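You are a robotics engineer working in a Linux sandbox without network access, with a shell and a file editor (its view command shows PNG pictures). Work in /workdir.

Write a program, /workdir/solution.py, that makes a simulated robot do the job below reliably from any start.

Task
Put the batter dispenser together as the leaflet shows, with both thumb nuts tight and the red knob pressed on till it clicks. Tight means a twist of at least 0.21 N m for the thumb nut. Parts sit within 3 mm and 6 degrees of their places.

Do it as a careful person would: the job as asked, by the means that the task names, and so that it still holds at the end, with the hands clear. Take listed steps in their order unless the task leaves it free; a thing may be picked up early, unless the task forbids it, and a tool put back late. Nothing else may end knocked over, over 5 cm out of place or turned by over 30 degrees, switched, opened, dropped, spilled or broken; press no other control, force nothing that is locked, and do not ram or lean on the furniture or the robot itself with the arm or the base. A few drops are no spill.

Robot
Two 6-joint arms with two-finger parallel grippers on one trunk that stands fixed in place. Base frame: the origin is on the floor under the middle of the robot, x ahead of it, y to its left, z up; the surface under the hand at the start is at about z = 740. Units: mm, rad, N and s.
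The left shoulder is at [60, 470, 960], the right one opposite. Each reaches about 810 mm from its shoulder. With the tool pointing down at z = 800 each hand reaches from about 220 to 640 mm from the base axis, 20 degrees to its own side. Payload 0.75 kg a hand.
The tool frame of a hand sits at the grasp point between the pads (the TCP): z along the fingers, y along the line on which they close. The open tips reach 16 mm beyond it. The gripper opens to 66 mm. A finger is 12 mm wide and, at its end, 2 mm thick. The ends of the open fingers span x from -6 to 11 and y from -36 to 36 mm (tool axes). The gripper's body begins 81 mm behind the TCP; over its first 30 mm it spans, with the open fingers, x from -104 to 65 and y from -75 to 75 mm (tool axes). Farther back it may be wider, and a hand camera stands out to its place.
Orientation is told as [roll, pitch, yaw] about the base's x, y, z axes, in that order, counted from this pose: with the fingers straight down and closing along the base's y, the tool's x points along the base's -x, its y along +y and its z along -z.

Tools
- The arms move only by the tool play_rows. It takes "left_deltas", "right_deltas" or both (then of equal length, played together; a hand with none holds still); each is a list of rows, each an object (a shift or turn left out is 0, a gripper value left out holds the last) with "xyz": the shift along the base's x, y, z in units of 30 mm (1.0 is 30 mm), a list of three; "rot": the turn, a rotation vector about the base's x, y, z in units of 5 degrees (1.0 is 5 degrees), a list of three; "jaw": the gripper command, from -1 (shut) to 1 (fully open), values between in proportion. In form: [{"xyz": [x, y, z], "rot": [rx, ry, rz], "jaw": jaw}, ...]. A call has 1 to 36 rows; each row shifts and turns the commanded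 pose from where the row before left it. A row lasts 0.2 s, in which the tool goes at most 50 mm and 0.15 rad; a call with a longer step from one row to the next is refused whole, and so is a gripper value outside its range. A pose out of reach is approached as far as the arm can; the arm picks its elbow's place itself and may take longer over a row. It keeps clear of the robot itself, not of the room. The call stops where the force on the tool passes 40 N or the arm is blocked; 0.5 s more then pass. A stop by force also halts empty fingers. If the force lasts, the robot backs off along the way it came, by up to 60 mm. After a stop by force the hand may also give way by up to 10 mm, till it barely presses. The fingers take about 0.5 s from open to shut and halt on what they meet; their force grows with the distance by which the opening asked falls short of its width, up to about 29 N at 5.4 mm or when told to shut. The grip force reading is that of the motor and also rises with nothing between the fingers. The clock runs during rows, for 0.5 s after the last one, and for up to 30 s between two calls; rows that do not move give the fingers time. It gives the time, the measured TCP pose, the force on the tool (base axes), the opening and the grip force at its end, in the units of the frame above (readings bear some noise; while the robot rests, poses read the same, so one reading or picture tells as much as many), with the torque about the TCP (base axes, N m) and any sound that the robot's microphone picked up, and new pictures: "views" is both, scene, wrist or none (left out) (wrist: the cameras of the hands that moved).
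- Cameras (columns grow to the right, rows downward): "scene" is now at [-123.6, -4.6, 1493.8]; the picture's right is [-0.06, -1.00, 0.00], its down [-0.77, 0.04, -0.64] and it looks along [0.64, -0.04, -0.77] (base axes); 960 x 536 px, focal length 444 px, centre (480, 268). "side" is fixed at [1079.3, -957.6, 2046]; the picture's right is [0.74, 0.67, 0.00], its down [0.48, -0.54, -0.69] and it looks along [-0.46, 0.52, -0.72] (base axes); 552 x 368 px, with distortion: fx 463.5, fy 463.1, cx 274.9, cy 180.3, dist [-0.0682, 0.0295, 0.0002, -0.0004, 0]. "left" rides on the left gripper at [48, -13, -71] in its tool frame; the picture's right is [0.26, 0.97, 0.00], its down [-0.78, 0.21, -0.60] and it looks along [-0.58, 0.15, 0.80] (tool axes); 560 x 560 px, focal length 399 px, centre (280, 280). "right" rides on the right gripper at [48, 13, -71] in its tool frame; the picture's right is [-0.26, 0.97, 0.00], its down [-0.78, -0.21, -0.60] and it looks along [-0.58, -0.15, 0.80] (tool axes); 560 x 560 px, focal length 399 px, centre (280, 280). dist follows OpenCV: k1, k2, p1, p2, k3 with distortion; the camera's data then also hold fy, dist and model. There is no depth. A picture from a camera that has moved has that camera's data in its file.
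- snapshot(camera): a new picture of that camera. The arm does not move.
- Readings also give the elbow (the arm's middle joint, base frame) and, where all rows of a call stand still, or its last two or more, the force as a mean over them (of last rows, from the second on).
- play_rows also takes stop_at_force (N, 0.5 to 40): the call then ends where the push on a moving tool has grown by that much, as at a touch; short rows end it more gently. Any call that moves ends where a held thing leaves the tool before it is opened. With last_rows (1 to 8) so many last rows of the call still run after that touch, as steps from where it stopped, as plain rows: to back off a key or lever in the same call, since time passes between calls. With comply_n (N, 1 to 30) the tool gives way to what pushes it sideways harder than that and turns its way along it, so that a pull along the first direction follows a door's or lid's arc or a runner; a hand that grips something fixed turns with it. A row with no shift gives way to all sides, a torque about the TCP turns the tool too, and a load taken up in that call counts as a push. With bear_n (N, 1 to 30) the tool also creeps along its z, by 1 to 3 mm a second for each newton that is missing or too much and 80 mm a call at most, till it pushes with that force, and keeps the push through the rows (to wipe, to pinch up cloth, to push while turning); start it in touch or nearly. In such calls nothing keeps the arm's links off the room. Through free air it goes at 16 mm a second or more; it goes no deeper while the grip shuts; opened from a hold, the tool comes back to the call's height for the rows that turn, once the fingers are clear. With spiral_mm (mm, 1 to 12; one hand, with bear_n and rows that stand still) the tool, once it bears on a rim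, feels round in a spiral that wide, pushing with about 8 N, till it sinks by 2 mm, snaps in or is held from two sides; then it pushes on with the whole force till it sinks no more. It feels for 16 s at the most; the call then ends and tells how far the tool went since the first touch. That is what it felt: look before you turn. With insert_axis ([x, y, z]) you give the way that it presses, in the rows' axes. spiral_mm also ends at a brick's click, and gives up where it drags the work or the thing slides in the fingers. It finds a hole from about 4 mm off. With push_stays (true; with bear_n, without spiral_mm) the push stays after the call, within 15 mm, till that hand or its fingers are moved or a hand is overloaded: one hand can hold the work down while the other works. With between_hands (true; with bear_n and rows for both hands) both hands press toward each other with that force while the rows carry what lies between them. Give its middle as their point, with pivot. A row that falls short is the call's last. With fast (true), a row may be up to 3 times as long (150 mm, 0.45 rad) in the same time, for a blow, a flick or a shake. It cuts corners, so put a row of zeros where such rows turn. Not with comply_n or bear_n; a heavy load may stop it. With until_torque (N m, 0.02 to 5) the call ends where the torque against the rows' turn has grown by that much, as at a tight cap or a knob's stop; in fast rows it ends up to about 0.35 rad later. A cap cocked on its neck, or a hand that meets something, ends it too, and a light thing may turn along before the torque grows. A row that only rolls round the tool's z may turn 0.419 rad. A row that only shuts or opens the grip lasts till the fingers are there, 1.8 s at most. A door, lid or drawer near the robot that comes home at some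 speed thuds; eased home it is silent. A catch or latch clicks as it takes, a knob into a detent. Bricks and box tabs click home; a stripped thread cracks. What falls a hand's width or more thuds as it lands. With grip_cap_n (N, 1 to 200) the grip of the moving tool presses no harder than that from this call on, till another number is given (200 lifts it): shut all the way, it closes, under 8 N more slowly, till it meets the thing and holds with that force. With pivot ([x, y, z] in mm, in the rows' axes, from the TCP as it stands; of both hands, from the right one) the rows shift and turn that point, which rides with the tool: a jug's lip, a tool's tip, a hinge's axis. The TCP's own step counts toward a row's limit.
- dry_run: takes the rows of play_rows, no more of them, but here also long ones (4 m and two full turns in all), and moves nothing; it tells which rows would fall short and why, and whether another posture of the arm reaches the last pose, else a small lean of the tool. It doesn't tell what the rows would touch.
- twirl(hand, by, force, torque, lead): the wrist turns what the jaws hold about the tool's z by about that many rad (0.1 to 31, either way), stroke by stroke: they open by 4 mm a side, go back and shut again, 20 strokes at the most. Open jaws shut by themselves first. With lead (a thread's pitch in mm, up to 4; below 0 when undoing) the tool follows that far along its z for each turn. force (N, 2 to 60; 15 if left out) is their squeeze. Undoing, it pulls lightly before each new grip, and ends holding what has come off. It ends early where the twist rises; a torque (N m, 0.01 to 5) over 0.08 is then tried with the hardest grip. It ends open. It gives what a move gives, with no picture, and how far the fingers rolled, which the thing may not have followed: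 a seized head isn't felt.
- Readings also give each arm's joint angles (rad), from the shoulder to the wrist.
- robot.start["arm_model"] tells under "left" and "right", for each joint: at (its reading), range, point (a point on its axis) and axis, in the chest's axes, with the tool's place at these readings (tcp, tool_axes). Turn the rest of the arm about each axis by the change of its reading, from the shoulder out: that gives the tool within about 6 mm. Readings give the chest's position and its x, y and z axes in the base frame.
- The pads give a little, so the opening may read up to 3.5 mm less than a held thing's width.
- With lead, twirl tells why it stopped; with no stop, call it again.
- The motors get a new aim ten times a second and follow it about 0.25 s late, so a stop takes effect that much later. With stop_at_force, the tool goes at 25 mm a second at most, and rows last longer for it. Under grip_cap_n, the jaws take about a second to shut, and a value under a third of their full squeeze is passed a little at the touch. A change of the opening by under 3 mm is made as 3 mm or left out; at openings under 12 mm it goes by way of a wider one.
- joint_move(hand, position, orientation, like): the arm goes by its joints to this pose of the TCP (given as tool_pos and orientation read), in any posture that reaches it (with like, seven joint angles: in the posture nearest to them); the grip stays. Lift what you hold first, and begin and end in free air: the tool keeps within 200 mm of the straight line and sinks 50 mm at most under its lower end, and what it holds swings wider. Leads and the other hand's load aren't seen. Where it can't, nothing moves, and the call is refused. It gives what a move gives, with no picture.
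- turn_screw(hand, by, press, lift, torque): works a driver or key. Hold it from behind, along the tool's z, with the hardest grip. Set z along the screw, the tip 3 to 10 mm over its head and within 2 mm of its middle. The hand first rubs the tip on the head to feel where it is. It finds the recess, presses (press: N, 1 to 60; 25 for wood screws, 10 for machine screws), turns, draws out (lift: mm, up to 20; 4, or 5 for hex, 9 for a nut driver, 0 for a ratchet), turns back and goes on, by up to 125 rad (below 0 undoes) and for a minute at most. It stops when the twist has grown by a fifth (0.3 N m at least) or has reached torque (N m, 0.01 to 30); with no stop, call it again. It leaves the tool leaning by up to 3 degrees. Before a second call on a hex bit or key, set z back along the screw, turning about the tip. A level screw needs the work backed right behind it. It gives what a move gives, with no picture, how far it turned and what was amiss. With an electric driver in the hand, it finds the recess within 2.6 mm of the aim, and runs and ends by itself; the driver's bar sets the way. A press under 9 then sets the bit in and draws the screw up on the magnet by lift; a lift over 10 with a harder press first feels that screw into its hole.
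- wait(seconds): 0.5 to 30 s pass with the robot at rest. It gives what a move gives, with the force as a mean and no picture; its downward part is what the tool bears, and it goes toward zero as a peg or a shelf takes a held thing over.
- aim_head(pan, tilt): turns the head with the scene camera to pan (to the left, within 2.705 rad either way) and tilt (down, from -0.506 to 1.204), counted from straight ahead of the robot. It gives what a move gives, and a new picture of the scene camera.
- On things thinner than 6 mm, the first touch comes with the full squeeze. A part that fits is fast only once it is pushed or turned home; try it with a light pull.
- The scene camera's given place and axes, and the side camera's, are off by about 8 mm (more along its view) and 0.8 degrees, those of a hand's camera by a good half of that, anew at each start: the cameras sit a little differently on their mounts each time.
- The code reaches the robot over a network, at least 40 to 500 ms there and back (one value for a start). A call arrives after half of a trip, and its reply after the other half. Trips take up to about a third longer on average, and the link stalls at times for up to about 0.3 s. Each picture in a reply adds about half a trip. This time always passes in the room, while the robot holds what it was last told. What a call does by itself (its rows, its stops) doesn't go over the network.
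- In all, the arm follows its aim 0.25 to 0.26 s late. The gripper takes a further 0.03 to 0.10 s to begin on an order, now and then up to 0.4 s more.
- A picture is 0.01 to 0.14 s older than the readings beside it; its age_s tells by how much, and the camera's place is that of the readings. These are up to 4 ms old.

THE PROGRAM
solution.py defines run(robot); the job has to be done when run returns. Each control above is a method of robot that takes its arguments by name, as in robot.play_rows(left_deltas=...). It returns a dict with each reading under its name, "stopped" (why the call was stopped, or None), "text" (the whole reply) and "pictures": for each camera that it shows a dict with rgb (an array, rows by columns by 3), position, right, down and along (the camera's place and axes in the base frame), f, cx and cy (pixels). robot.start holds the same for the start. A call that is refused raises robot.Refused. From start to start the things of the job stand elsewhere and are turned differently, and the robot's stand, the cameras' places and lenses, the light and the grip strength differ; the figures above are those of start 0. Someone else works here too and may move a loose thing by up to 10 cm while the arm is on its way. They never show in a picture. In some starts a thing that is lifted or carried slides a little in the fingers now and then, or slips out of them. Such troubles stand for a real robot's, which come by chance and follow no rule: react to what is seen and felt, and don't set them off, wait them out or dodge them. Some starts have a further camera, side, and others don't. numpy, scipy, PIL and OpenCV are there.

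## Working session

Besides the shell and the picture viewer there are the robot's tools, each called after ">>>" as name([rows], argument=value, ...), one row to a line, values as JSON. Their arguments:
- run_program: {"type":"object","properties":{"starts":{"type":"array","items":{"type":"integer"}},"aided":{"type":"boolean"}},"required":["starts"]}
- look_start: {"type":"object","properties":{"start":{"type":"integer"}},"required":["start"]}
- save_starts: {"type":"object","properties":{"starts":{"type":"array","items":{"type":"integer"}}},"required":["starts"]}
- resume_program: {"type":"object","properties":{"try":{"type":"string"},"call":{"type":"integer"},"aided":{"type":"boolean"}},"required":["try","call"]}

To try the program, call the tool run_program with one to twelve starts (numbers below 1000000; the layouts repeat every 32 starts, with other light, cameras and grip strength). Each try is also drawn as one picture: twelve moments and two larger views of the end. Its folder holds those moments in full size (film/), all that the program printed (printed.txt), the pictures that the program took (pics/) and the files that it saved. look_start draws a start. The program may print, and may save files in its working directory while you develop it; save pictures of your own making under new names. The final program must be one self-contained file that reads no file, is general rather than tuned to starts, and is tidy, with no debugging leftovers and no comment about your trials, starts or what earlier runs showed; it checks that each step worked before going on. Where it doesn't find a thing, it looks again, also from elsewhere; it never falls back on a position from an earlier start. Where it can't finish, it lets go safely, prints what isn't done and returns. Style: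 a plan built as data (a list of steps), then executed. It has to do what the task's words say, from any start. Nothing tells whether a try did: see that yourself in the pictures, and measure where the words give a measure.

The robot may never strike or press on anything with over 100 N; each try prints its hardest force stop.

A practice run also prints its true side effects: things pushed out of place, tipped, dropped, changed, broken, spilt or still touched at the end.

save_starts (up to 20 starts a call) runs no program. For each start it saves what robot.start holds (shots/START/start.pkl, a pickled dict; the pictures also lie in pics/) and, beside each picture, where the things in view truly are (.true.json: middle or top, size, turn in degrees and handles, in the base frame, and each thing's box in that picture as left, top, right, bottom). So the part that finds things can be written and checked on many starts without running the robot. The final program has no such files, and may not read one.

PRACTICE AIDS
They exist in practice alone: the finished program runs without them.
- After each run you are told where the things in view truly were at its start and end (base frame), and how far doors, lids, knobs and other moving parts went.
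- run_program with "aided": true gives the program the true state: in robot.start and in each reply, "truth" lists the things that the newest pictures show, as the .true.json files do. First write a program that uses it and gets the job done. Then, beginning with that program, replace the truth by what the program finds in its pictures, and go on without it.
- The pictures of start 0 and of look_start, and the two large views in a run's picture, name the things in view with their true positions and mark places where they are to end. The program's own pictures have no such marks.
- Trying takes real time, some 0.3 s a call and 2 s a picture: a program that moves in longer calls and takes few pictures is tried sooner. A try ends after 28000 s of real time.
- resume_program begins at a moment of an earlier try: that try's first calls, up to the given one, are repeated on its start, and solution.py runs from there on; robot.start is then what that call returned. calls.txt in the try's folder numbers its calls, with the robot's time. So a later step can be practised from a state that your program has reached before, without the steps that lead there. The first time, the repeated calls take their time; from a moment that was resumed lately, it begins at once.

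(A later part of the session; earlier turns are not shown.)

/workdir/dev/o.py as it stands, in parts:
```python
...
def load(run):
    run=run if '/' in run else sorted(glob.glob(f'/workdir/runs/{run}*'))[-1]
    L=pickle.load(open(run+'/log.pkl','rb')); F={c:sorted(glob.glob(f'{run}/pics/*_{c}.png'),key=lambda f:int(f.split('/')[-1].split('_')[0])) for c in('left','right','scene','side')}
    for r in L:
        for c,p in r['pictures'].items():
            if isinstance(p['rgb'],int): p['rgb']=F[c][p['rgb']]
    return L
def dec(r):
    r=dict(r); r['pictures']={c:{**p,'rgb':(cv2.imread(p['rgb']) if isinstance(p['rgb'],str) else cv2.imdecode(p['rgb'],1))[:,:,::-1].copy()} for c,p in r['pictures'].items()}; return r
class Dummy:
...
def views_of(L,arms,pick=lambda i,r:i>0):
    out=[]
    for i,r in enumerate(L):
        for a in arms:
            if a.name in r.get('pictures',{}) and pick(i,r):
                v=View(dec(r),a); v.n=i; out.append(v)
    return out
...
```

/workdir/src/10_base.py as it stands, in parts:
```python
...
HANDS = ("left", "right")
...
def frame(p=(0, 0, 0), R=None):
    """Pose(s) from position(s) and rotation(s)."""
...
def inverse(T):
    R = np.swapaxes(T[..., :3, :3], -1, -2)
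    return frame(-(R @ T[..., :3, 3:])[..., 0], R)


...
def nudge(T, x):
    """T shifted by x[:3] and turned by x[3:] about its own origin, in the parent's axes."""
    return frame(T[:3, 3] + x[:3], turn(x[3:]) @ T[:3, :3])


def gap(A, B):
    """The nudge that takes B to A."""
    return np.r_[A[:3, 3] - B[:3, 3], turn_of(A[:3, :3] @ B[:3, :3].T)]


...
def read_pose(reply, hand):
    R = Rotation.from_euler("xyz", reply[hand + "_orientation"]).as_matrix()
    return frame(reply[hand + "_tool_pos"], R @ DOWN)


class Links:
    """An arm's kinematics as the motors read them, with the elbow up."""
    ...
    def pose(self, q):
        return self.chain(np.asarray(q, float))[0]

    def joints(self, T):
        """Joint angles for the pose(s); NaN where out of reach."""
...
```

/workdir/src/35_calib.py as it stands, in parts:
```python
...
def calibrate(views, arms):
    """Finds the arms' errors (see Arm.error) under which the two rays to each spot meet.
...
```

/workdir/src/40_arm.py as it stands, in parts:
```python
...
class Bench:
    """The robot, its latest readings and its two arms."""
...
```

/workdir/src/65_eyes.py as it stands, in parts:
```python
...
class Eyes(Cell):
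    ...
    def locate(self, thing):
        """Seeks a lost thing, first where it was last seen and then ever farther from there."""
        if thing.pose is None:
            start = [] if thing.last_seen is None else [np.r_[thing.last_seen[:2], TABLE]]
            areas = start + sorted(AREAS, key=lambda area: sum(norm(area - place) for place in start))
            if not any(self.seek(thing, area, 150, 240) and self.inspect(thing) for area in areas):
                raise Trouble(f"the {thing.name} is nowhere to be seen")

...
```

```bash
cd /workdir; cat runs/032_start*/notes.txt | grep " refit " | python3 -c "
import sys,re,numpy as np,collections
d=collections.defaultdict(list)
for l in sys.stdin:
    w=l.split(); d[w[2]].append((float(w[3]),float(w[-2]),float(w[-1])))
for k,v in d.items():
    v=np.array(v); print(k,len(v),'score pct',np.percentile(v[:,1],[1,5,25,50,75]).round(2),'seen',np.percentile(v[:,2],[5,50]),collections.Counter(v[:,0].tolist()))
"; for s in 1 12 30 7; do python3 - <<E
import re
t=0
for l in open('/workdir/runs/032_start$s/notes.txt'):
    w=l.split()
    if w[1]=='turn':
        t+=float(w[3])
        if 'stopped' in l: print($s,round(t),end='; ')
    if w[1]=='DONE': t=0
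print()
E
done
```

```text
spring 56 score pct [0.47 0.5  0.53 0.63 0.73] seen [111.25 349.5 ] Counter({1.0: 23, 1.7: 20, 4.0: 5, 10.0: 4, 3.0: 3, 9.0: 1})
cup 32 score pct [0.27 0.48 0.72 0.76 0.82] seen [206.6 278.5] Counter({1.7: 14, 1.0: 9, 4.0: 7, 10.0: 1, 3.0: 1})
base 186 score pct [0.29 0.53 0.63 0.68 0.74] seen [104.25 223.  ] Counter({1.0: 180, 4.0: 3, 8.0: 2, 2.0: 1})
post 88 score pct [0.55 0.57 0.68 0.73 0.77] seen [129.  516.5] Counter({1.0: 44, 1.7: 40, 4.0: 3, 10.0: 1})
funnel 38 score pct [0.29 0.46 0.62 0.69 0.73] seen [ 22.85 267.5 ] Counter({1.7: 23, 1.0: 13, 4.0: 2})
rod 128 score pct [0.39 0.52 0.6  0.66 0.71] seen [ 52.1 249.5] Counter({1.0: 103, 1.7: 18, 4.0: 6, 10.0: 1})
ring 81 score pct [0.58 0.6  0.71 0.79 0.85] seen [164. 274.] Counter({1.0: 45, 1.7: 30, 4.0: 5, 10.0: 1})
bar 29 score pct [0.56 0.61 0.71 0.78 0.85] seen [122.8 446. ] Counter({1.0: 14, 1.7: 9, 4.0: 5, 10.0: 1})
nut 76 score pct [0.49 0.53 0.59 0.67 0.74] seen [112.5 287.5] Counter({1.7: 40, 1.0: 31, 10.0: 3, 4.0: 2})
knob 20 score pct [0.6  0.61 0.76 0.81 0.84] seen [ 62.9 101. ] Counter({1.0: 10, 1.7: 10})
1 2204; 1 2215; 1 2211; 1 2241; 
12 2196; 12 2202; 12 2197; 12 2240; 
30 2367; 30 2372; 30 2180; 30 2194; 
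7 2195; 7 2208; 7 2185; 7 2298; 7 2311; 7 2353; 
```

```bash
cd /workdir; cat > tmp/dr.py <<'E'
import sys,re,glob,numpy as np
np.set_printoptions(suppress=True,precision=1,linewidth=200)
import collections
D=collections.defaultdict(list)
for f in sorted(glob.glob(f'/workdir/runs/{sys.argv[1]}_start*/notes.txt')):
    h=None
    for l in open(f):
        w=l.split()
        num=lambda: np.array([float(x) for x in re.findall(r'-?\d+\.\d*',l.split(']',1)[1])])
        if w[1]=='carry': name=w[2]
        if w[1]=='hover': h=num()
        if w[1]=='peck' and h is not None:
            p=num(); D[name].append((f.split('start')[1].split('/')[0],w[0],h[:3],p[:3]-[h[0],h[1],0])); h=None
for k,v in D.items():
    print(k, 'free drift',np.array([np.hypot(*x[3][:2]) for x in v if x[3][2]<-2.5]),'caught',np.array([np.hypot(*x[3][:2]) for x in v if x[3][2]>=-2.5]))
E
python3 tmp/dr.py 032
cat > tmp/j.py <<'E'
exec(open('/workdir/dev/o.py').read())
L=load(sys.argv[1]); a,b=map(int,sys.argv[2].split('-')); hand=sys.argv[3]
lk=Links(L[0],hand)
for i in range(a,b+1):
    r=L[i]; rows=r['kw'].get(hand+'_deltas')
    if not rows: continue
    q0,q1=(lk.joints(read_pose(x,hand)) for x in (L[i-1],r)); T=lk.pose(q0); qs=[]
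    for row in rows: T=nudge(T,np.r_[np.array(row.get('xyz',[0,0,0]))*30,np.array(row.get('rot',[0,0,0]))*5]); qs.append(lk.joints(T))
    print(i,len(rows),'cmd peak',1000*(qs[-2]-q0),'cmd end',1000*(qs[-1]-q0),'moved',1000*(q1-q0),'xyz',gap(lk.pose(q1),lk.pose(q0))[:3],r['stopped'] and r['stopped'][:40])
print('q',q1)
E
python3 tmp/j.py 032_start30 275-302 right
```

```text
cup free drift [1.1 2.2 0.9 1.4 1.9 1.2] caught []
post free drift [1.3 1.3 0.7 1.6 0.8 1.  1.8 0.4 0.1 0.5 0.7 0.6] caught [0.1 2.2 2.5 4.2 2.8 1.8 4.  2.3 3.6 2.  3.5 3.6 2.9 3.9 4.3 4.2 2.1]
funnel free drift [1.9 0.9 2.1 0.5 0.8 2.9 0.5] caught []
rod free drift [2.7 0.6 1.  2.7 1. ] caught [1.5 4.4]
spring free drift [0.1 1.6 0.7 1.2 2.2 0.2 1.8 1.4] caught [2.  2.3]
ring free drift [1.1 1.8 0.7 1.5 0.3 0.7 0.9 0.3 1.  2.3 1.3 0.7 0.8 2.8 0.3] caught []
bar free drift [1.3 0.5 0.8 0.4 0.6 1.4 1.4 0.6 1.6 0.8] caught [3.]
nut free drift [0.5 2.2 0.4 0.9 0.6 1.6 2.  0.5] caught [1.9 1.7 1.5 1.2 0.2 1.  1.  1.  0.5 1.2 1.4 2.1]
knob free drift [0.8 0.2 0.3 0.4] caught []
279 6 cmd peak [ -0.06 -33.53  43.88   0.34 -41.22  -6.54] cmd end [ -0.05 -21.6   39.2    0.3  -39.17  -4.58] moved [ -0.14 -18.11  33.91   0.45 -39.19  -3.01] xyz [-1.2 -0.8 -0.7] None
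280 5 cmd peak [  0.04  22.87  10.27  -0.1  -12.44  -1.87] cmd end [  0.01  10.81   6.01   0.02 -10.53   0.01] moved [  0.15   2.18  11.2    2.9  -10.51  -2.28] xyz [-1.6 -0.7 -4.2] None
281 4 cmd peak [ 0.04 12.3  -7.81 -3.13  0.03  0.06] cmd end [ 0.01  0.39 -3.19 -1.91  0.02  0.01] moved [ 0.22  0.   -0.57 -2.23 -0.4   1.25] xyz [ 0.4 -0.   0.2] None
282 9 cmd peak [  0.03  23.74  15.81  -1.4  -22.83  -2.29] cmd end [  0.01  11.71  11.38  -0.1  -20.82  -0.43] moved [ -0.22   4.21   3.81  -0.46 -16.97   1.41] xyz [ 1.3  1.3 -2.9] None
283 6 cmd peak [ -0.03 -34.72 -21.28   0.01  25.67   0.3 ] cmd end [ -0.01 -23.03 -16.41  -0.08  23.54   0.33] moved [ -0.46  -5.91 -14.71  -0.09  23.49  -2.37] xyz [0.6 0.  6.8] None
290 6 cmd peak [ -0.08 -31.96  41.4    6.86 -33.15  -8.7 ] cmd end [ -0.06 -19.95  36.71   5.62 -31.17  -6.72] moved [  0.4  -18.83  34.22   5.54 -30.03  -8.63] xyz [-3.4 -1.5 -0.6] None
291 6 cmd peak [ -2.68  23.35  10.79   1.17 -13.4   -0.15] cmd end [ -0.92  11.27   6.4    0.04 -11.47  -0.16] moved [ -0.83   2.8   12.71   1.61 -16.51  -0.31] xyz [-0.7 -0.7 -4.8] None
292 9 cmd peak [  0.02  24.17  13.04   0.09 -22.23  -0.33] cmd end [  0.01  12.15   8.53   0.17 -20.27  -0.35] moved [  0.19   1.38   6.97  -0.23 -16.44  -0.41] xyz [ 0.5  0.8 -2.4] None
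293 6 cmd peak [ -0.04 -38.75 -16.98   0.02  23.69   0.23] cmd end [ -0.02 -27.03 -12.07  -0.07  21.62   0.26] moved [  0.36 -10.05  -8.43  -1.42  16.45  -0.21] xyz [0.3 0.  7. ] None
299 5 cmd peak [-4.57 19.89 -5.74 -0.1   1.44  1.  ] cmd end [-2.81  7.84 -1.   -0.05 -0.58 -0.97] moved [-1.51  5.76 -2.04 -0.56  2.55  3.54] xyz [ 0.4 -0.8 -2.2] None
300 5 cmd peak [ -2.37  17.27  11.7   -0.03 -13.46  -3.67] cmd end [ -0.6    5.19   7.3    0.06 -11.5   -1.83] moved [  0.01   4.02   6.39  -0.52 -10.36   1.08] xyz [-0.2 -0.2 -3.6] None
301 8 cmd peak [ -1.67  23.53  13.81  -0.07 -23.24  -2.43] cmd end [  0.12  11.51   9.37  -1.2  -21.27  -0.54] moved [ -0.94   1.82   8.3    0.56 -26.02   1.86] xyz [ 1.7  1.6 -2.8] None
302 6 cmd peak [ -0.02 -36.17 -17.31   0.06  17.42   0.17] cmd end [ -0.01 -24.44 -12.52  -0.01  15.38   0.18] moved [ 0.14 -8.63 -8.81 -0.01 21.21 -3.51] xyz [-0.4 -0.6  6.3] None
q [ 0.81  0.45  1.53 -0.09  1.05  0.  ]
```

```bash
cd /workdir; cat > tmp/j.py <<'E'
exec(open('/workdir/dev/o.py').read())
np.set_printoptions(suppress=True,precision=1,linewidth=200,formatter={'float':lambda x:f'{x:6.1f}'})
def trace(L,hand):
    lk=Links(L[0],hand); T=read_pose(L[0],hand); out=[]
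    for i in range(1,len(L)):
        r=L[i]; rows=r['kw'].get(hand+'_deltas')
        if not rows: continue
        q0,q1=(lk.joints(read_pose(x,hand)) for x in (L[i-1],r)); qs=[lk.joints(T)]
        for row in rows: T=nudge(T,np.r_[np.array(row.get('xyz',[0,0,0]))*30,np.array(row.get('rot',[0,0,0]))*5]); qs.append(lk.joints(T))
        if r['stopped'] or 'out of reach' in r['text']: T=read_pose(r,hand)
        out.append((i,q0,q1,np.array(qs),r))
    return lk,out
if __name__=='__main__':
    L=load(sys.argv[1]); a,b=map(int,sys.argv[2].split('-')); hand=sys.argv[3]
    lk,out=trace(L,hand); prev=None
    for i,q0,q1,qs,r in out:
        if a<=i<=b: print(i,f'{len(qs)-1:2}','moved',1000*(q1-q0)[[0,1,2,4]],'peak lag',1000*(qs[-2]-q1)[[0,1,2,4]],'crept',1000*(q0-prev)[[0,1,2,4]],gap(lk.pose(q1),lk.pose(q0))[:3],r['stopped'] and r['stopped'][:20])
        prev=q1
E
python3 tmp/j.py 032_start30 250-330 right
```

```text
250  5 moved [  -0.0    2.0   -2.9   10.2] peak lag [   3.9    7.5   -6.2   -5.0] crept [   0.7   -0.8    0.4    0.5] [  -0.7   -1.1   -0.1] None
251  5 moved [  -1.0    5.3    2.9  -10.4] peak lag [   4.5    7.1    8.4  -11.4] crept [   0.0    0.0    0.0    0.0] [   0.6    0.5   -3.4] None
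252  9 moved [   0.2    3.9    5.7  -17.3] peak lag [   6.2   13.2   14.2  -15.7] crept [   0.0    0.0    0.0    0.0] [   0.9    1.1   -3.5] None
253  6 moved [   0.7   -6.8  -12.8   20.5] peak lag [   5.5  -23.7   -2.6   -6.0] crept [   0.0    0.0    0.0    0.0] [   0.3    0.2    6.9] None
260  5 moved [   2.0  -18.0   35.7  -35.2] peak lag [   8.0  -20.5    5.3   -4.0] crept [  -0.1   -2.5   -1.4   -1.2] [  -2.0   -1.5   -1.3] None
261  5 moved [  -0.2    5.8    5.9   -6.5] peak lag [   6.4    9.1    3.5   -5.9] crept [   0.0    0.0    0.0    0.0] [  -1.3   -0.1   -4.5] None
262  9 moved [  -0.5    2.4    5.8  -17.0] peak lag [   6.9   17.9    7.0   -9.2] crept [   0.0    0.0    0.0    0.0] [   1.4    0.6   -2.7] None
263  6 moved [  -0.0   -8.4  -15.3   23.7] peak lag [   6.9  -21.5   -1.1   -7.2] crept [   0.0    0.0    0.0    0.0] [   0.6    0.3    8.3] None
269  5 moved [   2.1  -10.9   28.6  -24.9] peak lag [   8.2  -20.0    4.4   -7.4] crept [  -0.3   -1.6   -2.3    0.9] [  -2.1   -2.1   -2.7] None
270  5 moved [  -0.5    7.5    1.6   -6.3] peak lag [   6.9    7.8    6.9  -11.1] crept [   0.0    0.0    0.0    0.0] [  -0.3    0.5   -4.1] None
271  9 moved [   1.2    4.0    4.4  -22.1] peak lag [   5.7   14.3   13.2  -10.9] crept [   0.0    0.0    0.0    0.0] [   1.6    2.3   -3.0] None
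272  6 moved [  -1.4   -7.7   -8.8   18.1] peak lag [   7.1  -22.3   -5.9   -3.3] crept [   0.0    0.0    0.0    0.0] [   0.4   -0.8    6.1] None
279  6 moved [  -0.1  -18.1   33.9  -39.2] peak lag [   6.7  -22.7    8.9   -8.0] crept [   0.6   -3.2   -0.3    0.5] [  -1.2   -0.8   -0.7] None
280  5 moved [   0.2    2.2   11.2  -10.5] peak lag [   6.5    9.4    4.0   -8.1] crept [   0.0    0.0    0.0    0.0] [  -1.6   -0.7   -4.2] None
281  4 moved [   0.2    0.0   -0.6   -0.4] peak lag [   6.3    9.8   -7.7   -5.7] crept [   0.0    0.0    0.0    0.0] [   0.4   -0.0    0.2] None
282  9 moved [  -0.2    4.2    3.8  -17.0] peak lag [   6.5   17.2    9.2  -11.7] crept [   0.0    0.0    0.0    0.0] [   1.3    1.3   -2.9] None
283  6 moved [  -0.5   -5.9  -14.7   23.5] peak lag [   7.0  -24.1   -1.0   -7.8] crept [   0.0    0.0    0.0    0.0] [   0.6    0.0    6.8] None
290  6 moved [   0.4  -18.8   34.2  -30.0] peak lag [   6.1  -22.1   11.4  -11.9] crept [   0.4   -3.1   -0.8   -1.0] [  -3.4   -1.5   -0.6] None
291  6 moved [  -0.8    2.8   12.7  -16.5] peak lag [   4.2   10.0    5.3   -7.0] crept [   0.0    0.0    0.0    0.0] [  -0.7   -0.7   -4.8] None
292  9 moved [   0.2    1.4    7.0  -16.4] peak lag [   5.8   20.8    6.9  -10.9] crept [   0.0    0.0    0.0    0.0] [   0.5    0.8   -2.4] None
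293  6 moved [   0.4  -10.1   -8.4   16.5] peak lag [   5.5  -20.5   -5.0   -2.1] crept [   0.0    0.0    0.0    0.0] [   0.3    0.0    7.0] None
299  5 moved [  -1.5    5.8   -2.0    2.6] peak lag [   2.8    7.1   -4.9   -2.9] crept [  -0.5   -1.8    1.0   -2.4] [   0.4   -0.8   -2.2] None
300  5 moved [   0.0    4.0    6.4  -10.4] peak lag [   2.2    8.1    5.4   -8.1] crept [   0.0    0.0    0.0    0.0] [  -0.2   -0.2   -3.6] None
301  8 moved [  -0.9    1.8    8.3  -26.0] peak lag [   3.2   17.7    6.6   -3.4] crept [   0.0    0.0    0.0    0.0] [   1.7    1.6   -2.8] None
302  6 moved [   0.1   -8.6   -8.8   21.2] peak lag [   4.9  -22.2   -5.8   -5.3] crept [   0.0    0.0    0.0    0.0] [  -0.4   -0.6    6.3] None
309  6 moved [   5.1  -18.8   38.1  -46.6] peak lag [   9.0  -21.6    4.9   -2.4] crept [   0.7   -3.6    0.4   -2.7] [  -2.7    0.5   -1.2] None
310  5 moved [   1.3    6.0    7.4   -2.1] peak lag [   8.5    7.6    2.0   -9.3] crept [   0.0    0.0    0.0    0.0] [  -1.7   -1.7   -5.0] None
311  5 moved [  -0.2   -5.3    0.6   -6.5] peak lag [   6.8  -17.1  -10.7   -3.5] crept [   0.0    0.0    0.0    0.0] [   1.0    1.1    2.5] None
312  9 moved [  -1.3    7.2    4.9  -19.0] peak lag [   8.1   18.3    4.2   -5.1] crept [   0.0    0.0    0.0    0.0] [   1.2    1.0   -4.4] None
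313  6 moved [  -0.1   -8.3  -11.1   23.5] peak lag [   8.2  -21.5   -6.6   -5.4] crept [   0.0    0.0    0.0    0.0] [   0.1   -0.6    6.7] None
319  6 moved [  -7.3  -16.3   28.0  -25.8] peak lag [   4.4  -19.2    4.6   -7.4] crept [   1.7   -3.8    2.3   -4.3] [  -1.3   -2.9   -0.1] None
320  6 moved [   0.1    6.1    8.0  -10.2] peak lag [   6.2   10.4    1.9   -8.3] crept [   0.0    0.0    0.0    0.0] [  -0.8   -0.7   -5.0] None
321  4 moved [  -0.2   -0.0   -0.8   -1.2] peak lag [   6.4   -1.4   -9.3   -7.3] crept [   0.0    0.0    0.0    0.0] [   0.4    0.3    0.3] None
322  9 moved [   0.6    5.5    4.5  -21.6] peak lag [   5.8   17.3    7.0   -7.6] crept [   0.0    0.0    0.0    0.0] [   1.2    2.1   -3.3] None
323  6 moved [   0.1   -9.5  -13.2   17.6] peak lag [   5.7  -20.2   -4.4   -0.8] crept [   0.0    0.0    0.0    0.0] [   1.3    1.0    8.0] None
326  5 moved [  -0.6   -9.7   14.1  -15.9] peak lag [   6.3  -19.9    8.2   -6.4] crept [   0.0    0.0    0.0    0.0] [  -0.5   -0.6    0.9] None
327  6 moved [   0.7    9.0    9.6   -8.6] peak lag [   5.6    6.6    4.9   -8.9] crept [   0.0    0.0    0.0    0.0] [  -1.7   -1.3   -6.9] None
328  5 moved [  -0.3   -1.8   -0.3   -3.0] peak lag [   5.9  -22.0    0.6   -6.4] crept [   0.0    0.0    0.0    0.0] [   0.9    0.3    1.1] None
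329  8 moved [  -0.4    1.4   10.7  -23.1] peak lag [   6.3   18.0    4.2   -5.1] crept [   0.0    0.0    0.0    0.0] [   0.4    0.8   -3.1] None
330  6 moved [  -1.2   -9.6   -8.1   19.1] peak lag [   7.5  -21.7   -7.1   -2.0] crept [   0.0    0.0    0.0    0.0] [   0.0   -0.5    6.3] None
```

```bash
cd /workdir; sed -n '156,186p;230,252p' runs/032_start30/notes.txt | cut -c1-150
```

```text
[243] refit base 1 [ 0.58 -1.09 -0.37  0.05 -0.01 -0.17] [0.29 0.27 0.35 0.14 0.14 0.23] 0.71 441
[243] refit post 10 [ 0.28 -0.56 -0.37 -0.13 -0.61  4.6 ] [0.3  0.14 0.49 0.14 0.3  0.98] 0.67 508
[243]   lined [-0.78  1.45 -0.22  0.01 -0.02 -0.45] [-0.13 -0.08 -0.02 -0.22  0.54  0.08] [0.4  0.18 0.54 0.16 0.26 0.68]
[249] refit base 1 [ 0.72 -1.36  0.33  0.03  0.01  0.18] [0.26 0.23 0.3  0.13 0.13 0.2 ] 0.71 511
[249] refit post 1.0 [ 0.09 -0.01 -0.28  0.12 -0.54  0.37] [0.29 0.1  0.42 0.1  0.28 0.7 ] 0.68 515
[249]   lined [-0.44  1.12 -0.05  0.02 -0.01 -0.22] [-0.26 -0.16  0.09 -0.19  0.32  0.21] [0.37 0.18 0.51 0.15 0.24 0.66]
[251] hover [ 0.29  0.32  3.27 -0.01  0.01  0.17]
[252] peck [ 1.92  1.82 -0.25  0.28 -0.32 -0.04] [-3.4 -3.9  0.7]
[259] refit base 1 [-0.07 -0.53  0.38  0.   -0.02 -0.04] [0.25 0.21 0.28 0.13 0.13 0.18] 0.71 511
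[259] refit post 1.0 [ 0.6  -0.05 -0.46 -0.08  0.9   0.23] [0.25 0.1  0.4  0.12 0.26 0.73] 0.73 521
[259]   lined [-0.07  0.37 -0.21  0.02 -0.02 -0.05] [-0.37 -0.15 -0.04 -0.15  0.38  0.21] [0.39 0.15 0.52 0.12 0.26 0.63]
[261] hover [-0.7   0.58  2.72  0.13  0.06  0.07]
[262] peck [ 1.63  1.48 -0.04  0.38 -0.4  -0.14] [-1.1 -1.5  3.8]
[268] refit base 1 [ 0.1  -0.42  0.32 -0.    0.    0.04] [0.25 0.21 0.29 0.13 0.13 0.18] 0.71 506
[268] refit post 1.0 [ 0.64 -0.01  0.01 -0.07  0.64  0.32] [0.26 0.12 0.42 0.12 0.28 0.63] 0.69 526
[268]   lined [-0.16  0.4  -0.19  0.02 -0.02 -0.04] [-0.5  -0.04 -0.06 -0.07  0.46 -0.04] [0.4  0.15 0.52 0.13 0.26 0.6 ]
[270] hover [-0.59 -0.18  2.74 -0.09  0.14 -0.1 ]
[271] peck [ 2.33  2.79 -0.32  0.4  -0.49 -0.21] [5.6 5.5 6.2]
[278] refit base 1 [-0.18 -0.42  0.35 -0.01  0.01  0.09] [0.26 0.22 0.24 0.13 0.13 0.18] 0.65 454
[278] refit post 1.0 [-0.19 -0.08  0.17  0.03  1.24  0.47] [0.26 0.12 0.36 0.14 0.27 0.73] 0.59 502
[278]   lined [-0.14  0.42 -0.35  0.03 -0.02 -0.12] [-0.31  0.03 -0.43 -0.14  0.67 -0.13] [0.39 0.17 0.46 0.15 0.25 0.79]
[281] hover [-0.46 -0.12  2.91  0.05  0.05 -0.1 ]
[282] peck [ 1.69  1.65 -0.    0.39 -0.33 -0.19] [-3.2 -3.1  2.7]
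[289] refit base 1 [ 0.32 -0.43  0.42 -0.01  0.01  0.11] [0.25 0.22 0.24 0.13 0.13 0.17] 0.64 465
[289] refit post 1.0 [ 0.26 -0.06  0.22  0.28  1.07  0.37] [0.26 0.11 0.37 0.15 0.27 0.71] 0.56 508
[289]   lined [ 0.22  0.83 -0.23  0.03 -0.02 -0.12] [-0.38 -0.03 -0.19 -0.09  0.3  -0.19] [0.41 0.16 0.5  0.16 0.27 0.81]
[291] hover [-0.01  0.15  3.    0.1  -0.09  0.05]
[292] peck [ 1.26  1.37  0.59  0.41 -0.44  0.08] [-2.8 -3.1  5.1]
[298] refit base 1 [-0.01 -0.61  0.28  0.    0.02  0.09] [0.27 0.23 0.23 0.13 0.13 0.19] 0.65 472
[298] refit post 1.0 [ 0.35 -0.03  0.22 -0.05  0.35  0.25] [0.25 0.12 0.35 0.15 0.27 0.73] 0.58 518
[298]   lined [ 0.02  0.75 -0.34  0.03 -0.03 -0.09] [-0.43 -0.01 -0.19 -0.08  0.23 -0.22] [0.4  0.17 0.48 0.17 0.26 0.82]
[385] peck [ 2.96  2.26  0.44  0.57 -0.62  0.2 ] [-2.5 -3.9  4.2]
[391] refit base 1 [-0.39 -0.37  0.31  0.01 -0.01  0.06] [0.2  0.21 0.28 0.14 0.13 0.21] 0.68 467
[391] refit post 1.0 [-0.34 -0.04  0.49  0.03  1.29 -0.14] [0.21 0.11 0.21 0.22 0.22 0.55] 0.68 623
[391]   lined [ 0.4   0.27 -0.2   0.02 -0.01 -0.04] [ 0.23  0.06 -0.49 -0.04  0.02 -0.14] [0.44 0.14 0.48 0.21 0.29 0.53]
[394] hover [-0.69 -0.16  3.34 -0.04  0.04  0.28]
[395] peck [ 3.08  1.78 -0.5   0.44 -0.52 -0.49] [-0.2  0.   5. ]
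[401] refit base 1 [-0.19 -0.47  0.21  0.01 -0.02  0.02] [0.2  0.22 0.28 0.13 0.13 0.21] 0.71 465
[401] refit post 1.0 [-0.55  0.18  0.46 -0.36  1.61  0.25] [0.25 0.15 0.26 0.26 0.24 0.62] 0.63 623
[401]   lined [ 0.27  0.38 -0.23  0.01 -0.02 -0.1 ] [ 0.4   0.24 -0.52  0.03 -0.26 -0.43] [0.45 0.18 0.49 0.24 0.3  0.55]
[404] hover [ 0.75  0.72  3.33  0.18 -0.15  0.09]
[405] peck [ 1.09  2.83 -0.65  0.55 -0.3  -0.33] [-2.4 -3.2  0.9]
[411] refit base 1 [ 1.64 -0.51  0.29  0.03 -0.01  0.17] [0.19 0.32 0.24 0.13 0.14 0.26] 0.61 314
[411] refit post 4 [ 0.11 -0.54  2.45 -1.11  1.6  -4.1 ] [0.13 0.1  0.21 0.25 0.14 0.65] 0.7 656
[411]   lined [-0.06 -0.07 -0.36  0.01 -0.04  0.1 ] [-0.01  0.02 -0.42 -0.27 -0.01 -0.52] [0.42 0.15 0.44 0.24 0.22 0.56]
[415] refit base 1 [ 0.23 -0.47  0.11  0.01 -0.03  0.04] [0.18 0.33 0.24 0.13 0.14 0.26] 0.62 304
[415] refit post 1.0 [-0.59  0.1  -0.28 -0.48 -0.41 -0.41] [0.14 0.12 0.2  0.25 0.15 0.56] 0.68 632
[415]   lined [-0.58 -0.01 -0.23 -0.01 -0.03 -0.01] [ 0.59  0.17 -0.14 -0.17  0.05 -0.34] [0.45 0.16 0.46 0.24 0.22 0.52]
[417] hover [-0.01  0.22  2.61 -0.01  0.06 -0.  ]
[418] peck [ 0.09  0.74 -4.23  0.24 -0.12 -0.07] [ 0.6  0.6 -1.7]
[419] peck [-0.52 -0.12 -8.32  0.17 -0.1  -0.13] [-3.9 -4.2 -2.6]
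[426] refit base 1 [ 0.23 -0.02  0.24  0.    0.02  0.07] [0.24 0.25 0.24 0.13 0.14 0.24] 0.64 403
[426] refit post 1.7 [-0.86  0.08 -0.15 -0.1  -0.37  0.26] [0.16 0.12 0.22 0.31 0.22 0.71] 0.62 451
[426]   lined [-0.7   0.85 -0.22  0.01 -0.   -0.18] [ 1.05  0.1  -0.52  0.03  0.02  0.11] [0.37 0.12 0.42 0.25 0.27 0.53]
```

```bash
cd /workdir; cat > tmp/j2.py <<'E'
exec(open('/workdir/dev/o.py').read())
np.set_printoptions(suppress=True,precision=4,linewidth=200)
L=load('032_start30'); lk=Links(L[0],'right')
for i in list(range(252,262))+list(range(272,281)):
    r=L[i]; print(i,r['control'][:4],[k[0] for k in r['kw'] if 'deltas' in k],r['right_tool_pos'],r['right_orientation'],np.array(r['right_joint angles'])[[0,1,3,4,5,6]],lk.joints(read_pose(r,'right')))
E
python3 tmp/j2.py
```

```text
252 play ['r'] [405.5, -134.1, 879.6] [-0.082, 0.009, 0.817] [ 0.806  0.534  1.41  -0.089  1.208  0.021] [ 0.8056  0.5336  1.4104 -0.0879  1.207   0.0199]
253 play ['r'] [405.8, -133.9, 886.5] [-0.084, 0.01, 0.818] [ 0.806  0.527  1.396 -0.089  1.229  0.017] [ 0.8063  0.5268  1.3976 -0.0893  1.2275  0.0184]
254 snap [] [405.8, -133.9, 886.5] [-0.084, 0.01, 0.818] [ 0.806  0.527  1.396 -0.089  1.229  0.017] [ 0.8063  0.5268  1.3976 -0.0893  1.2275  0.0184]
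255 snap [] [405.8, -133.9, 886.5] [-0.084, 0.01, 0.818] [ 0.806  0.527  1.396 -0.089  1.229  0.017] [ 0.8063  0.5268  1.3976 -0.0893  1.2275  0.0184]
256 play ['l'] [406.2, -133.7, 887.2] [-0.084, 0.008, 0.818] [ 0.806  0.527  1.396 -0.089  1.229  0.017] [ 0.806   0.526   1.3965 -0.0893  1.2274  0.0181]
257 play ['l'] [406.4, -133.5, 887.7] [-0.084, 0.007, 0.819] [ 0.806  0.525  1.396 -0.089  1.229  0.017] [ 0.8059  0.5256  1.3953 -0.0893  1.2278  0.017 ]
258 play ['l'] [406.4, -133.3, 888.1] [-0.084, 0.005, 0.819] [ 0.806  0.525  1.396 -0.089  1.229  0.017] [ 0.8062  0.5243  1.3962 -0.0893  1.2263  0.0174]
259 snap [] [406.4, -133.3, 888.1] [-0.084, 0.005, 0.819] [ 0.806  0.525  1.396 -0.089  1.229  0.017] [ 0.8062  0.5243  1.3962 -0.0893  1.2263  0.0174]
260 play ['r'] [404.4, -134.8, 886.8] [-0.087, -0.012, 0.829] [ 0.808  0.506  1.431 -0.093  1.194  0.012] [ 0.8082  0.5063  1.4318 -0.0934  1.1911  0.0138]
261 play ['r'] [403.1, -134.9, 882.3] [-0.082, -0.007, 0.827] [ 0.808  0.513  1.436 -0.089  1.187  0.012] [ 0.808   0.5121  1.4377 -0.0884  1.1846  0.0143]
272 play ['r'] [405.1, -133.6, 885.6] [-0.087, -0.035, 0.833] [ 0.808  0.497  1.45  -0.094  1.159  0.012] [ 0.8086  0.4974  1.4517 -0.0941  1.157   0.0134]
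273 snap [] [405.1, -133.6, 885.6] [-0.087, -0.035, 0.833] [ 0.808  0.497  1.45  -0.094  1.159  0.012] [ 0.8086  0.4974  1.4517 -0.0941  1.157   0.0134]
274 snap [] [405.1, -133.6, 885.6] [-0.087, -0.035, 0.833] [ 0.808  0.497  1.45  -0.094  1.159  0.012] [ 0.8086  0.4974  1.4517 -0.0941  1.157   0.0134]
275 play ['l'] [405.2, -133.0, 886.4] [-0.086, -0.038, 0.833] [ 0.808  0.496  1.45  -0.093  1.157  0.012] [ 0.8089  0.4961  1.4511 -0.093   1.156   0.0133]
276 play ['l'] [405.2, -132.9, 886.9] [-0.086, -0.038, 0.833] [ 0.808  0.496  1.45  -0.093  1.157  0.012] [ 0.809   0.4957  1.45   -0.0929  1.1575  0.0133]
277 play ['l'] [404.9, -133.1, 887.2] [-0.086, -0.038, 0.833] [ 0.808  0.496  1.45  -0.093  1.157  0.012] [ 0.8092  0.4942  1.4514 -0.0929  1.1575  0.0135]
278 snap [] [404.9, -133.1, 887.2] [-0.086, -0.038, 0.833] [ 0.808  0.496  1.45  -0.093  1.157  0.012] [ 0.8092  0.4942  1.4514 -0.0929  1.1575  0.0135]
279 play ['r'] [403.7, -133.9, 886.5] [-0.085, -0.061, 0.839] [ 0.808  0.476  1.484 -0.093  1.121  0.009] [ 0.809   0.4761  1.4854 -0.0925  1.1183  0.0105]
280 play ['r'] [402.1, -134.6, 882.3] [-0.082, -0.058, 0.841] [ 0.808  0.478  1.496 -0.089  1.108  0.007] [ 0.8092  0.4782  1.4966 -0.0896  1.1078  0.0082]
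```

```bash
cd /workdir; cat > tmp/j2.py <<'E'
exec(open('/workdir/dev/o.py').read())
np.set_printoptions(suppress=True,precision=3,linewidth=200)
for run in ('032_start30','032_start1'):
  L=load(run)
  for h in HANDS:
    lk=Links(L[0],h); qr=lambda r:np.array(r[h+'_joint angles'])[[0,1,3,4,5,6]]
    d=np.array([lk.joints(read_pose(r,h))-qr(r) for r in L if r['control']=='play_rows'])*1000
    g=np.array([gap(read_pose(r,h),lk.pose(qr(r))) for r in L if r['control']=='play_rows'])
    print(h,'dq',d.mean(0),d.std(0),'\n  gap',g.mean(0),g.std(0),'autocorr',np.array([np.corrcoef(x[1:],x[:-1])[0,1] for x in g.T]))
    for f in (lambda r:read_pose(r,h),lambda r:lk.pose(qr(r))):
        M=[inverse(f(r))@frame(p['position'],Rotation.from_matrix(np.c_[p['right'],p['down'],p['along']]).as_matrix()) for r in L if r['control']=='snapshot' for p in [r['pictures'].get(h)] if p]
        print('   mount std',np.std([gap(m,M[0]) for m in M],0))
print([ {k:v for k,v in r['pictures']['right'].items()} for r in L if 'right' in r['pictures']][5])
E
python3 tmp/j2.py
```

```text
left dq [-1279.629    -0.354     0.819  -206.369    -0.598   138.708] [ 777.65     1.096    1.692 1037.148    1.426 1787.75 ] 
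  gap [   0.    -610.995    0.009   -0.764   -0.028  -30.71 ] [  0.295 436.321   0.357   8.275   0.072  90.887] autocorr [0.554 0.91  0.446 0.067 0.406 0.736]
   mount std [0.467 0.565 0.365 0.057 0.064 0.058]
   mount std [338.98  438.92  272.831  67.599  10.737  81.287]
right dq [ 0.245 -0.082  0.252  0.134 -0.712  1.067] [0.723 0.924 1.467 1.301 1.32  1.385] 
  gap [-0.029  0.137 -0.001  0.036 -0.011 -0.048] [0.274 0.289 0.373 0.059 0.064 0.062] autocorr [0.358 0.413 0.13  0.228 0.263 0.276]
   mount std [0.312 0.258 0.261 0.047 0.075 0.046]
   mount std [0.347 0.346 0.348 0.053 0.082 0.061]
left dq [-1242.394     0.799    -0.869   119.276    -0.244   -51.33 ] [ 654.871    0.953    1.213  572.95     1.169 1372.352] 
  gap [   0.207 -572.952   -0.024   -0.203   -0.016  -40.104] [  0.265 364.314   0.354   7.897   0.078  77.522] autocorr [0.397 0.935 0.186 0.114 0.318 0.817]
   mount std [0.62  0.52  0.368 0.051 0.05  0.036]
   mount std [315.645 309.113 175.56   37.494   6.248  76.245]
right dq [-0.385  0.246  0.236  0.527 -0.816  0.14 ] [0.747 0.929 1.57  1.695 1.42  1.797] 
  gap [ 0.179 -0.036 -0.096  0.035 -0.    -0.036] [0.312 0.259 0.396 0.055 0.071 0.064] autocorr [0.458 0.337 0.169 0.401 0.393 0.388]
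   mount std [0.455 0.339 0.299 0.059 0.049 0.028]
   mount std [0.517 0.387 0.389 0.065 0.064 0.055]
{'position': array([ 157.4, -106.9,  989.1]), 'right': array([0.196, 0.967, 0.165]), 'down': array([ 0.206, -0.205,  0.957]), 'along': array([ 0.959, -0.154, -0.24 ]), 'f': 399.0, 'cx': 280.0, 'cy': 280.0, 'age_s': 0.016, 'rgb': '/workdir/runs/032_start14/pics/063_right.png'}
```

```bash
cd /workdir; cat > tmp/j2.py <<'E'
exec(open('/workdir/dev/o.py').read())
np.set_printoptions(suppress=True,precision=3,linewidth=200)
L=load('032_start30'); h='left'; lk=Links(L[0],h)
print(L[0]['arm_model']['left']['at'],L[0]['arm_model']['left']['axis'],L[0]['left_joint angles'],lk.joints(read_pose(L[0],h)))
h='right'; lk=Links(L[0],h); qr=lambda r:np.array(r[h+'_joint angles'])[[0,1,3,4,5,6]]
M0=None
for i,r in enumerate(L[:420]):
    p=r['pictures'].get(h) if r['control']=='snapshot' else None
    if p and i>235:
        C=frame(p['position'],Rotation.from_matrix(np.c_[p['right'],p['down'],p['along']]).as_matrix())
        if M0 is None: M0=inverse(lk.pose(qr(r)))@C
        T=C@inverse(M0)
        print(i,'cam-FK',gap(T,lk.pose(qr(r))),'pose-FK',gap(read_pose(r,h),lk.pose(qr(r))))
E
python3 tmp/j2.py
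```

```text
[1.07303, 0.41574, 0.0, 0.93759, 0.00035, 1.80537, 1.06727] [[0.0, 0.0, -1.0], [0.8787, 0.4774, 0.0], [0.0, 0.0, 0.0], [0.8787, 0.4774, 0.0], [-0.4662, 0.858, -0.2157], [0.8787, 0.4773, -0.0004], [0.0085, -0.0148, 0.9999]] [1.073, 0.415, 0.0, 0.937, 0.0, 1.805, 1.066] [-1.074  0.415  0.939  0.001  1.803 -1.068]
237 cam-FK [ 0.  0. -0. -0.  0.  0.] pose-FK [ 0.044  0.54  -0.154  0.054 -0.12   0.025]
245 cam-FK [ 0.251 -0.142  0.805 -0.053 -0.054  0.033] pose-FK [-0.191  0.251  0.562  0.004 -0.023  0.074]
254 cam-FK [ 0.129 -0.719  0.13  -0.072  0.004 -0.037] pose-FK [-0.168 -0.064 -0.353 -0.001 -0.021 -0.049]
264 cam-FK [-0.139 -0.055  0.444  0.    -0.049  0.023] pose-FK [-0.197  0.734  0.19   0.055 -0.066  0.019]
273 cam-FK [ 0.222 -0.074  0.056 -0.009 -0.07  -0.039] pose-FK [-0.31   0.081 -0.662  0.002  0.002 -0.036]
284 cam-FK [ 0.069 -0.27  -0.147 -0.097  0.016 -0.035] pose-FK [-0.45   0.206 -0.579  0.01   0.049 -0.054]
294 cam-FK [-0.002 -0.281  0.105 -0.048 -0.014 -0.06 ] pose-FK [-0.759  0.117 -0.155  0.026  0.    -0.058]
303 cam-FK [ 0.347 -0.331  0.181 -0.028 -0.045 -0.058] pose-FK [-0.19   0.118 -0.103  0.007 -0.011 -0.019]
314 cam-FK [-0.048 -0.336  0.133 -0.056 -0.024 -0.064] pose-FK [-0.114  0.189 -0.26  -0.013  0.074  0.002]
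324 cam-FK [ 0.129 -0.28  -0.083 -0.011 -0.065 -0.073] pose-FK [-0.253  0.281  0.018  0.064 -0.094 -0.104]
331 cam-FK [ 0.508 -0.32   0.142 -0.035 -0.061 -0.066] pose-FK [ 0.318  0.026 -0.032  0.054 -0.015 -0.005]
348 cam-FK [ 0.294 -0.256  0.135 -0.003 -0.016 -0.113] pose-FK [-0.269  0.143  0.187  0.031  0.017 -0.088]
361 cam-FK [ 0.795 -0.515  0.319  0.016 -0.098 -0.087] pose-FK [ 0.133  0.147 -0.008  0.055 -0.055 -0.047]
367 cam-FK [ 0.141 -0.357  0.352 -0.007  0.005 -0.115] pose-FK [-0.171  0.137  0.303  0.087 -0.053 -0.094]
376 cam-FK [ 0.352 -0.296  0.281  0.046 -0.05  -0.076] pose-FK [ 0.003  0.417  0.101  0.098 -0.071  0.014]
387 cam-FK [ 0.089 -0.387  0.183  0.025  0.029 -0.16 ] pose-FK [-0.419  0.194  0.288  0.094  0.042 -0.078]
397 cam-FK [-0.21  -0.216 -0.485 -0.028  0.172  0.279] pose-FK [-0.094 -0.08  -0.359 -0.037  0.076 -0.092]
407 cam-FK [-0.45  -1.539 -0.547 -0.358  0.253 -0.114] pose-FK [-0.168  0.136 -0.075 -0.022  0.02  -0.016]
413 cam-FK [ 0.396 -0.42  -0.138 -0.02  -0.024 -0.041] pose-FK [ 0.029  0.203 -0.341  0.101 -0.001  0.024]
```

```bash
cd /workdir; cat > tmp/j3.py <<'E'
exec(open('/workdir/dev/o.py').read())
for run in sys.argv[1:]:
    L=load(run); b=Bench(Dummy(dec(L[0])))
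    n=int(open(f'/workdir/runs/{run}/notes.txt').readline().split(']')[0][1:])
    V=views_of(L,b.arms,lambda i,r:0<i<=n and r['control']=='snapshot')
    calibrate(V,b.arms); print(run,len(V),calibrate.debug,[a.error[:12] for a in b.arms])
    for a in b.arms: a.error=np.zeros(18)
    def qr(r,h): m=-1 if h=='left' else 1; return np.array(r[h+'_joint angles'])[[0,1,3,4,5,6]]*[m,1,1,m,1,m]
    M={}
    for a in b.arms:
        p=L[0]['pictures'][a.name]; M[a]=inverse(a.links.pose(qr(L[0],a.name)))@frame(p['position'],Rotation.from_matrix(np.c_[p['right'],p['down'],p['along']]).as_matrix())
    dev=[]
    for v in V:
        C=v.arm.links.pose(v.joints[v.arm])@v.mount
        v.joints={a:qr(L[v.n],a.name) for a in b.arms}; v.mount=M[v.arm]; v.locate(); dev.append(gap(C,v.camera))
    calibrate(V,b.arms); print('   fixed',calibrate.debug,[a.error[:12] for a in b.arms]); print('   dev',np.std(dev,0),abs(np.array(dev)).max(0))
E
python3 tmp/j3.py 032_start30 032_start1 032_start12
```

```text
032_start30 30 (np.float64(0.3001796026477726), 3635) [array([-0.35, -0.23,  0.04,  0.59, -1.13,  0.79, -0.04, -0.85, -7.47, -0.27,  0.22,  0.02]), array([-2.36, -0.03,  0.22,  5.84,  0.19, -3.  , -2.03, -2.83,  4.41,  0.2 , -0.16, -0.03])]
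   fixed (np.float64(0.33301543306659803), 3632) [array([-0.41, -0.11, -0.04,  0.62, -1.11,  0.77,  0.37, -0.14, -7.83, -0.14,  0.13,  0.01]), array([-2.31,  0.02,  0.31,  5.87,  0.11, -2.91, -2.7 , -3.5 ,  4.07,  0.16, -0.23, -0.02])]
   dev [0.58 0.43 0.36 0.09 0.09 0.06] [1.54 0.98 1.45 0.19 0.18 0.16]
032_start1 30 (np.float64(0.25146048452353775), 2432) [array([ 0.72,  0.26,  0.  , -3.24,  0.7 ,  6.06,  1.07, -0.43, -6.43, -0.35, -0.52,  0.09]), array([-0.83,  0.21,  0.09,  0.8 ,  2.14, -1.88, -7.25,  4.58,  2.31, -0.38, -0.33, -0.07])]
   fixed (np.float64(0.36394464700873075), 2431) [array([ 0.74,  0.12, -0.03, -3.25,  0.76,  6.05,  1.47, -0.06, -4.43, -0.39, -0.35,  0.08]), array([-0.82,  0.21,  0.11,  0.71,  2.19, -1.97, -7.06,  5.38,  1.79, -0.36, -0.3 , -0.08])]
   dev [0.64 0.69 0.46 0.06 0.08 0.05] [2.21 2.13 1.14 0.13 0.25 0.15]
032_start12 30 (np.float64(0.23780934853790092), 2987) [array([-0.69,  0.18, -0.18,  1.45,  0.7 , -0.46, -7.73, -1.08, -0.42,  0.37, -0.07,  0.02]), array([-0.22,  0.46, -0.15,  0.17,  1.9 , -1.61,  0.54, -0.71,  0.67,  0.23, -0.64, -0.02])]
   fixed (np.float64(0.4604773675439537), 2985) [array([-0.62,  0.16, -0.18,  1.44,  0.72, -0.48, -8.04,  0.11, -0.8 ,  0.37, -0.18,  0.01]), array([-0.19,  0.09, -0.21,  0.17,  1.87, -1.4 , -1.42, -1.18,  1.69,  0.04, -0.34, -0.01])]
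   dev [0.67 0.69 0.34 0.12 0.1  0.11] [1.85 2.16 1.1  0.28 0.26 0.2 ]
```

```bash
cd /workdir; python3 - <<'E'
s=open('tmp/j.py').read()
s=s.replace("q0,q1=(lk.joints(read_pose(x,hand)) for x in (L[i-1],r))","m=-1 if hand=='left' else 1; q0,q1=(np.array(x[hand+'_joint angles'])[[0,1,3,4,5,6]]*[m,1,1,m,1,m] for x in (L[i-1],r))")
s=s.replace("[[0,1,2,4]]","[[0,1,2,3,4]]").replace("'crept',1000*(q0-prev)[[0,1,2,3,4]],","").replace("6.1f","5.0f")
open('tmp/j.py','w').write(s)
E
grep -nE "hover|peck|carry" runs/032_start30/notes.txt | sed -n '/carry nut/,$p' | head -24 | cut -c1-100;  python3 tmp/j.py 032_start30 760-812 right | cut -c1-130
```

```text
429:[761] carry nut left 6.27 [ 0.    4.93 19.46] 60.0
436:[781] hover [0.06 0.47 2.27 0.15 0.19 0.08]
437:[782] peck [ 1.37 -0.57 -1.07 -0.45 -0.15  0.3 ] [ 5.2 -3.9  1.8]
441:[788] hover [-0.59  0.43  2.69 -0.15  0.32  0.11]
442:[789] peck [ 0.42 -0.74 -1.33 -0.46 -0.02  0.09] [-1.5  2.3  1.6]
446:[795] hover [-0.03  0.11  3.77 -0.04 -0.2  -0.06]
447:[796] peck [ 0.29 -1.05 -1.1  -0.66  0.04  0.2 ] [-1.6 -0.4  1.4]
451:[801] hover [0.22 0.07 3.9  0.11 0.07 0.13]
452:[802] peck [ 0.32 -0.11 -0.66 -0.29 -0.31  0.11] [ 3.7 -3.3  1.5]
456:[810] hover [-0.13 -0.7   4.05 -0.11 -0.11 -0.26]
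457:[811] peck [-0.16 -0.09 -4.32  0.11  0.05 -0.05] [-1.6  1.  -0.9]
502:[979] carry nut left 3.79 [-0.92  3.44 20.21] 50.0
509:[996] hover [ 0.47  0.08  3.69  0.01 -0.05  0.09]
510:[997] peck [ 0.98 -0.82 -0.98 -0.46 -0.46 -0.11] [ 1.9 -3.5  1.6]
514:[1006] hover [ 0.58 -0.48  3.51 -0.21 -0.12 -0.02]
515:[1007] peck [ 1.51 -0.77 -1.07 -0.34 -0.48  0.05] [-2.4  4.7  0.3]
519:[1012] hover [ 0.25  0.43  3.77  0.15 -0.03 -0.02]
520:[1013] peck [ 0.75 -0.39 -1.21 -0.35 -0.41 -0.1 ] [ 1.5 -4.7 -0.6]
524:[1018] hover [-0.23  0.04  2.99  0.03 -0.06 -0.01]
525:[1019] peck [ 0.04 -0.41 -0.61 -0.3  -0.28  0.2 ] [ 1.9 -4.1  1.5]
529:[1027] hover [-0.44 -0.55  4.13 -0.03 -0.04 -0.17]
530:[1028] peck [ 0.73 -0.69 -0.96 -0.33 -0.29  0.2 ] [-2.1  6.2 -0.2]
534:[1035] hover [0.18 0.44 3.21 0.07 0.02 0.05]
535:[1036] peck [ 1.48 -0.14 -0.56 -0.41 -0.29  0.17] [-3.5  6.6 -0.3]
762 20 moved [ -509 -1005   885    25   154] peak lag [   -2    -8    -2     0     2] [ -147  -317    88] None
778 21 moved [  484   962  -878    25  -422] peak lag [    1    -3   -20     0    -1] [  182   349   -48] None
785 10 moved [   -5  -141   377    40  -497] peak lag [   -4   -29    -3    10    -3] [  -15    -6   -13] None
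805 10 moved [    7   150  -398   -44   513] peak lag [    0    -4   -14     2    -0] [   16     8    15] None
```

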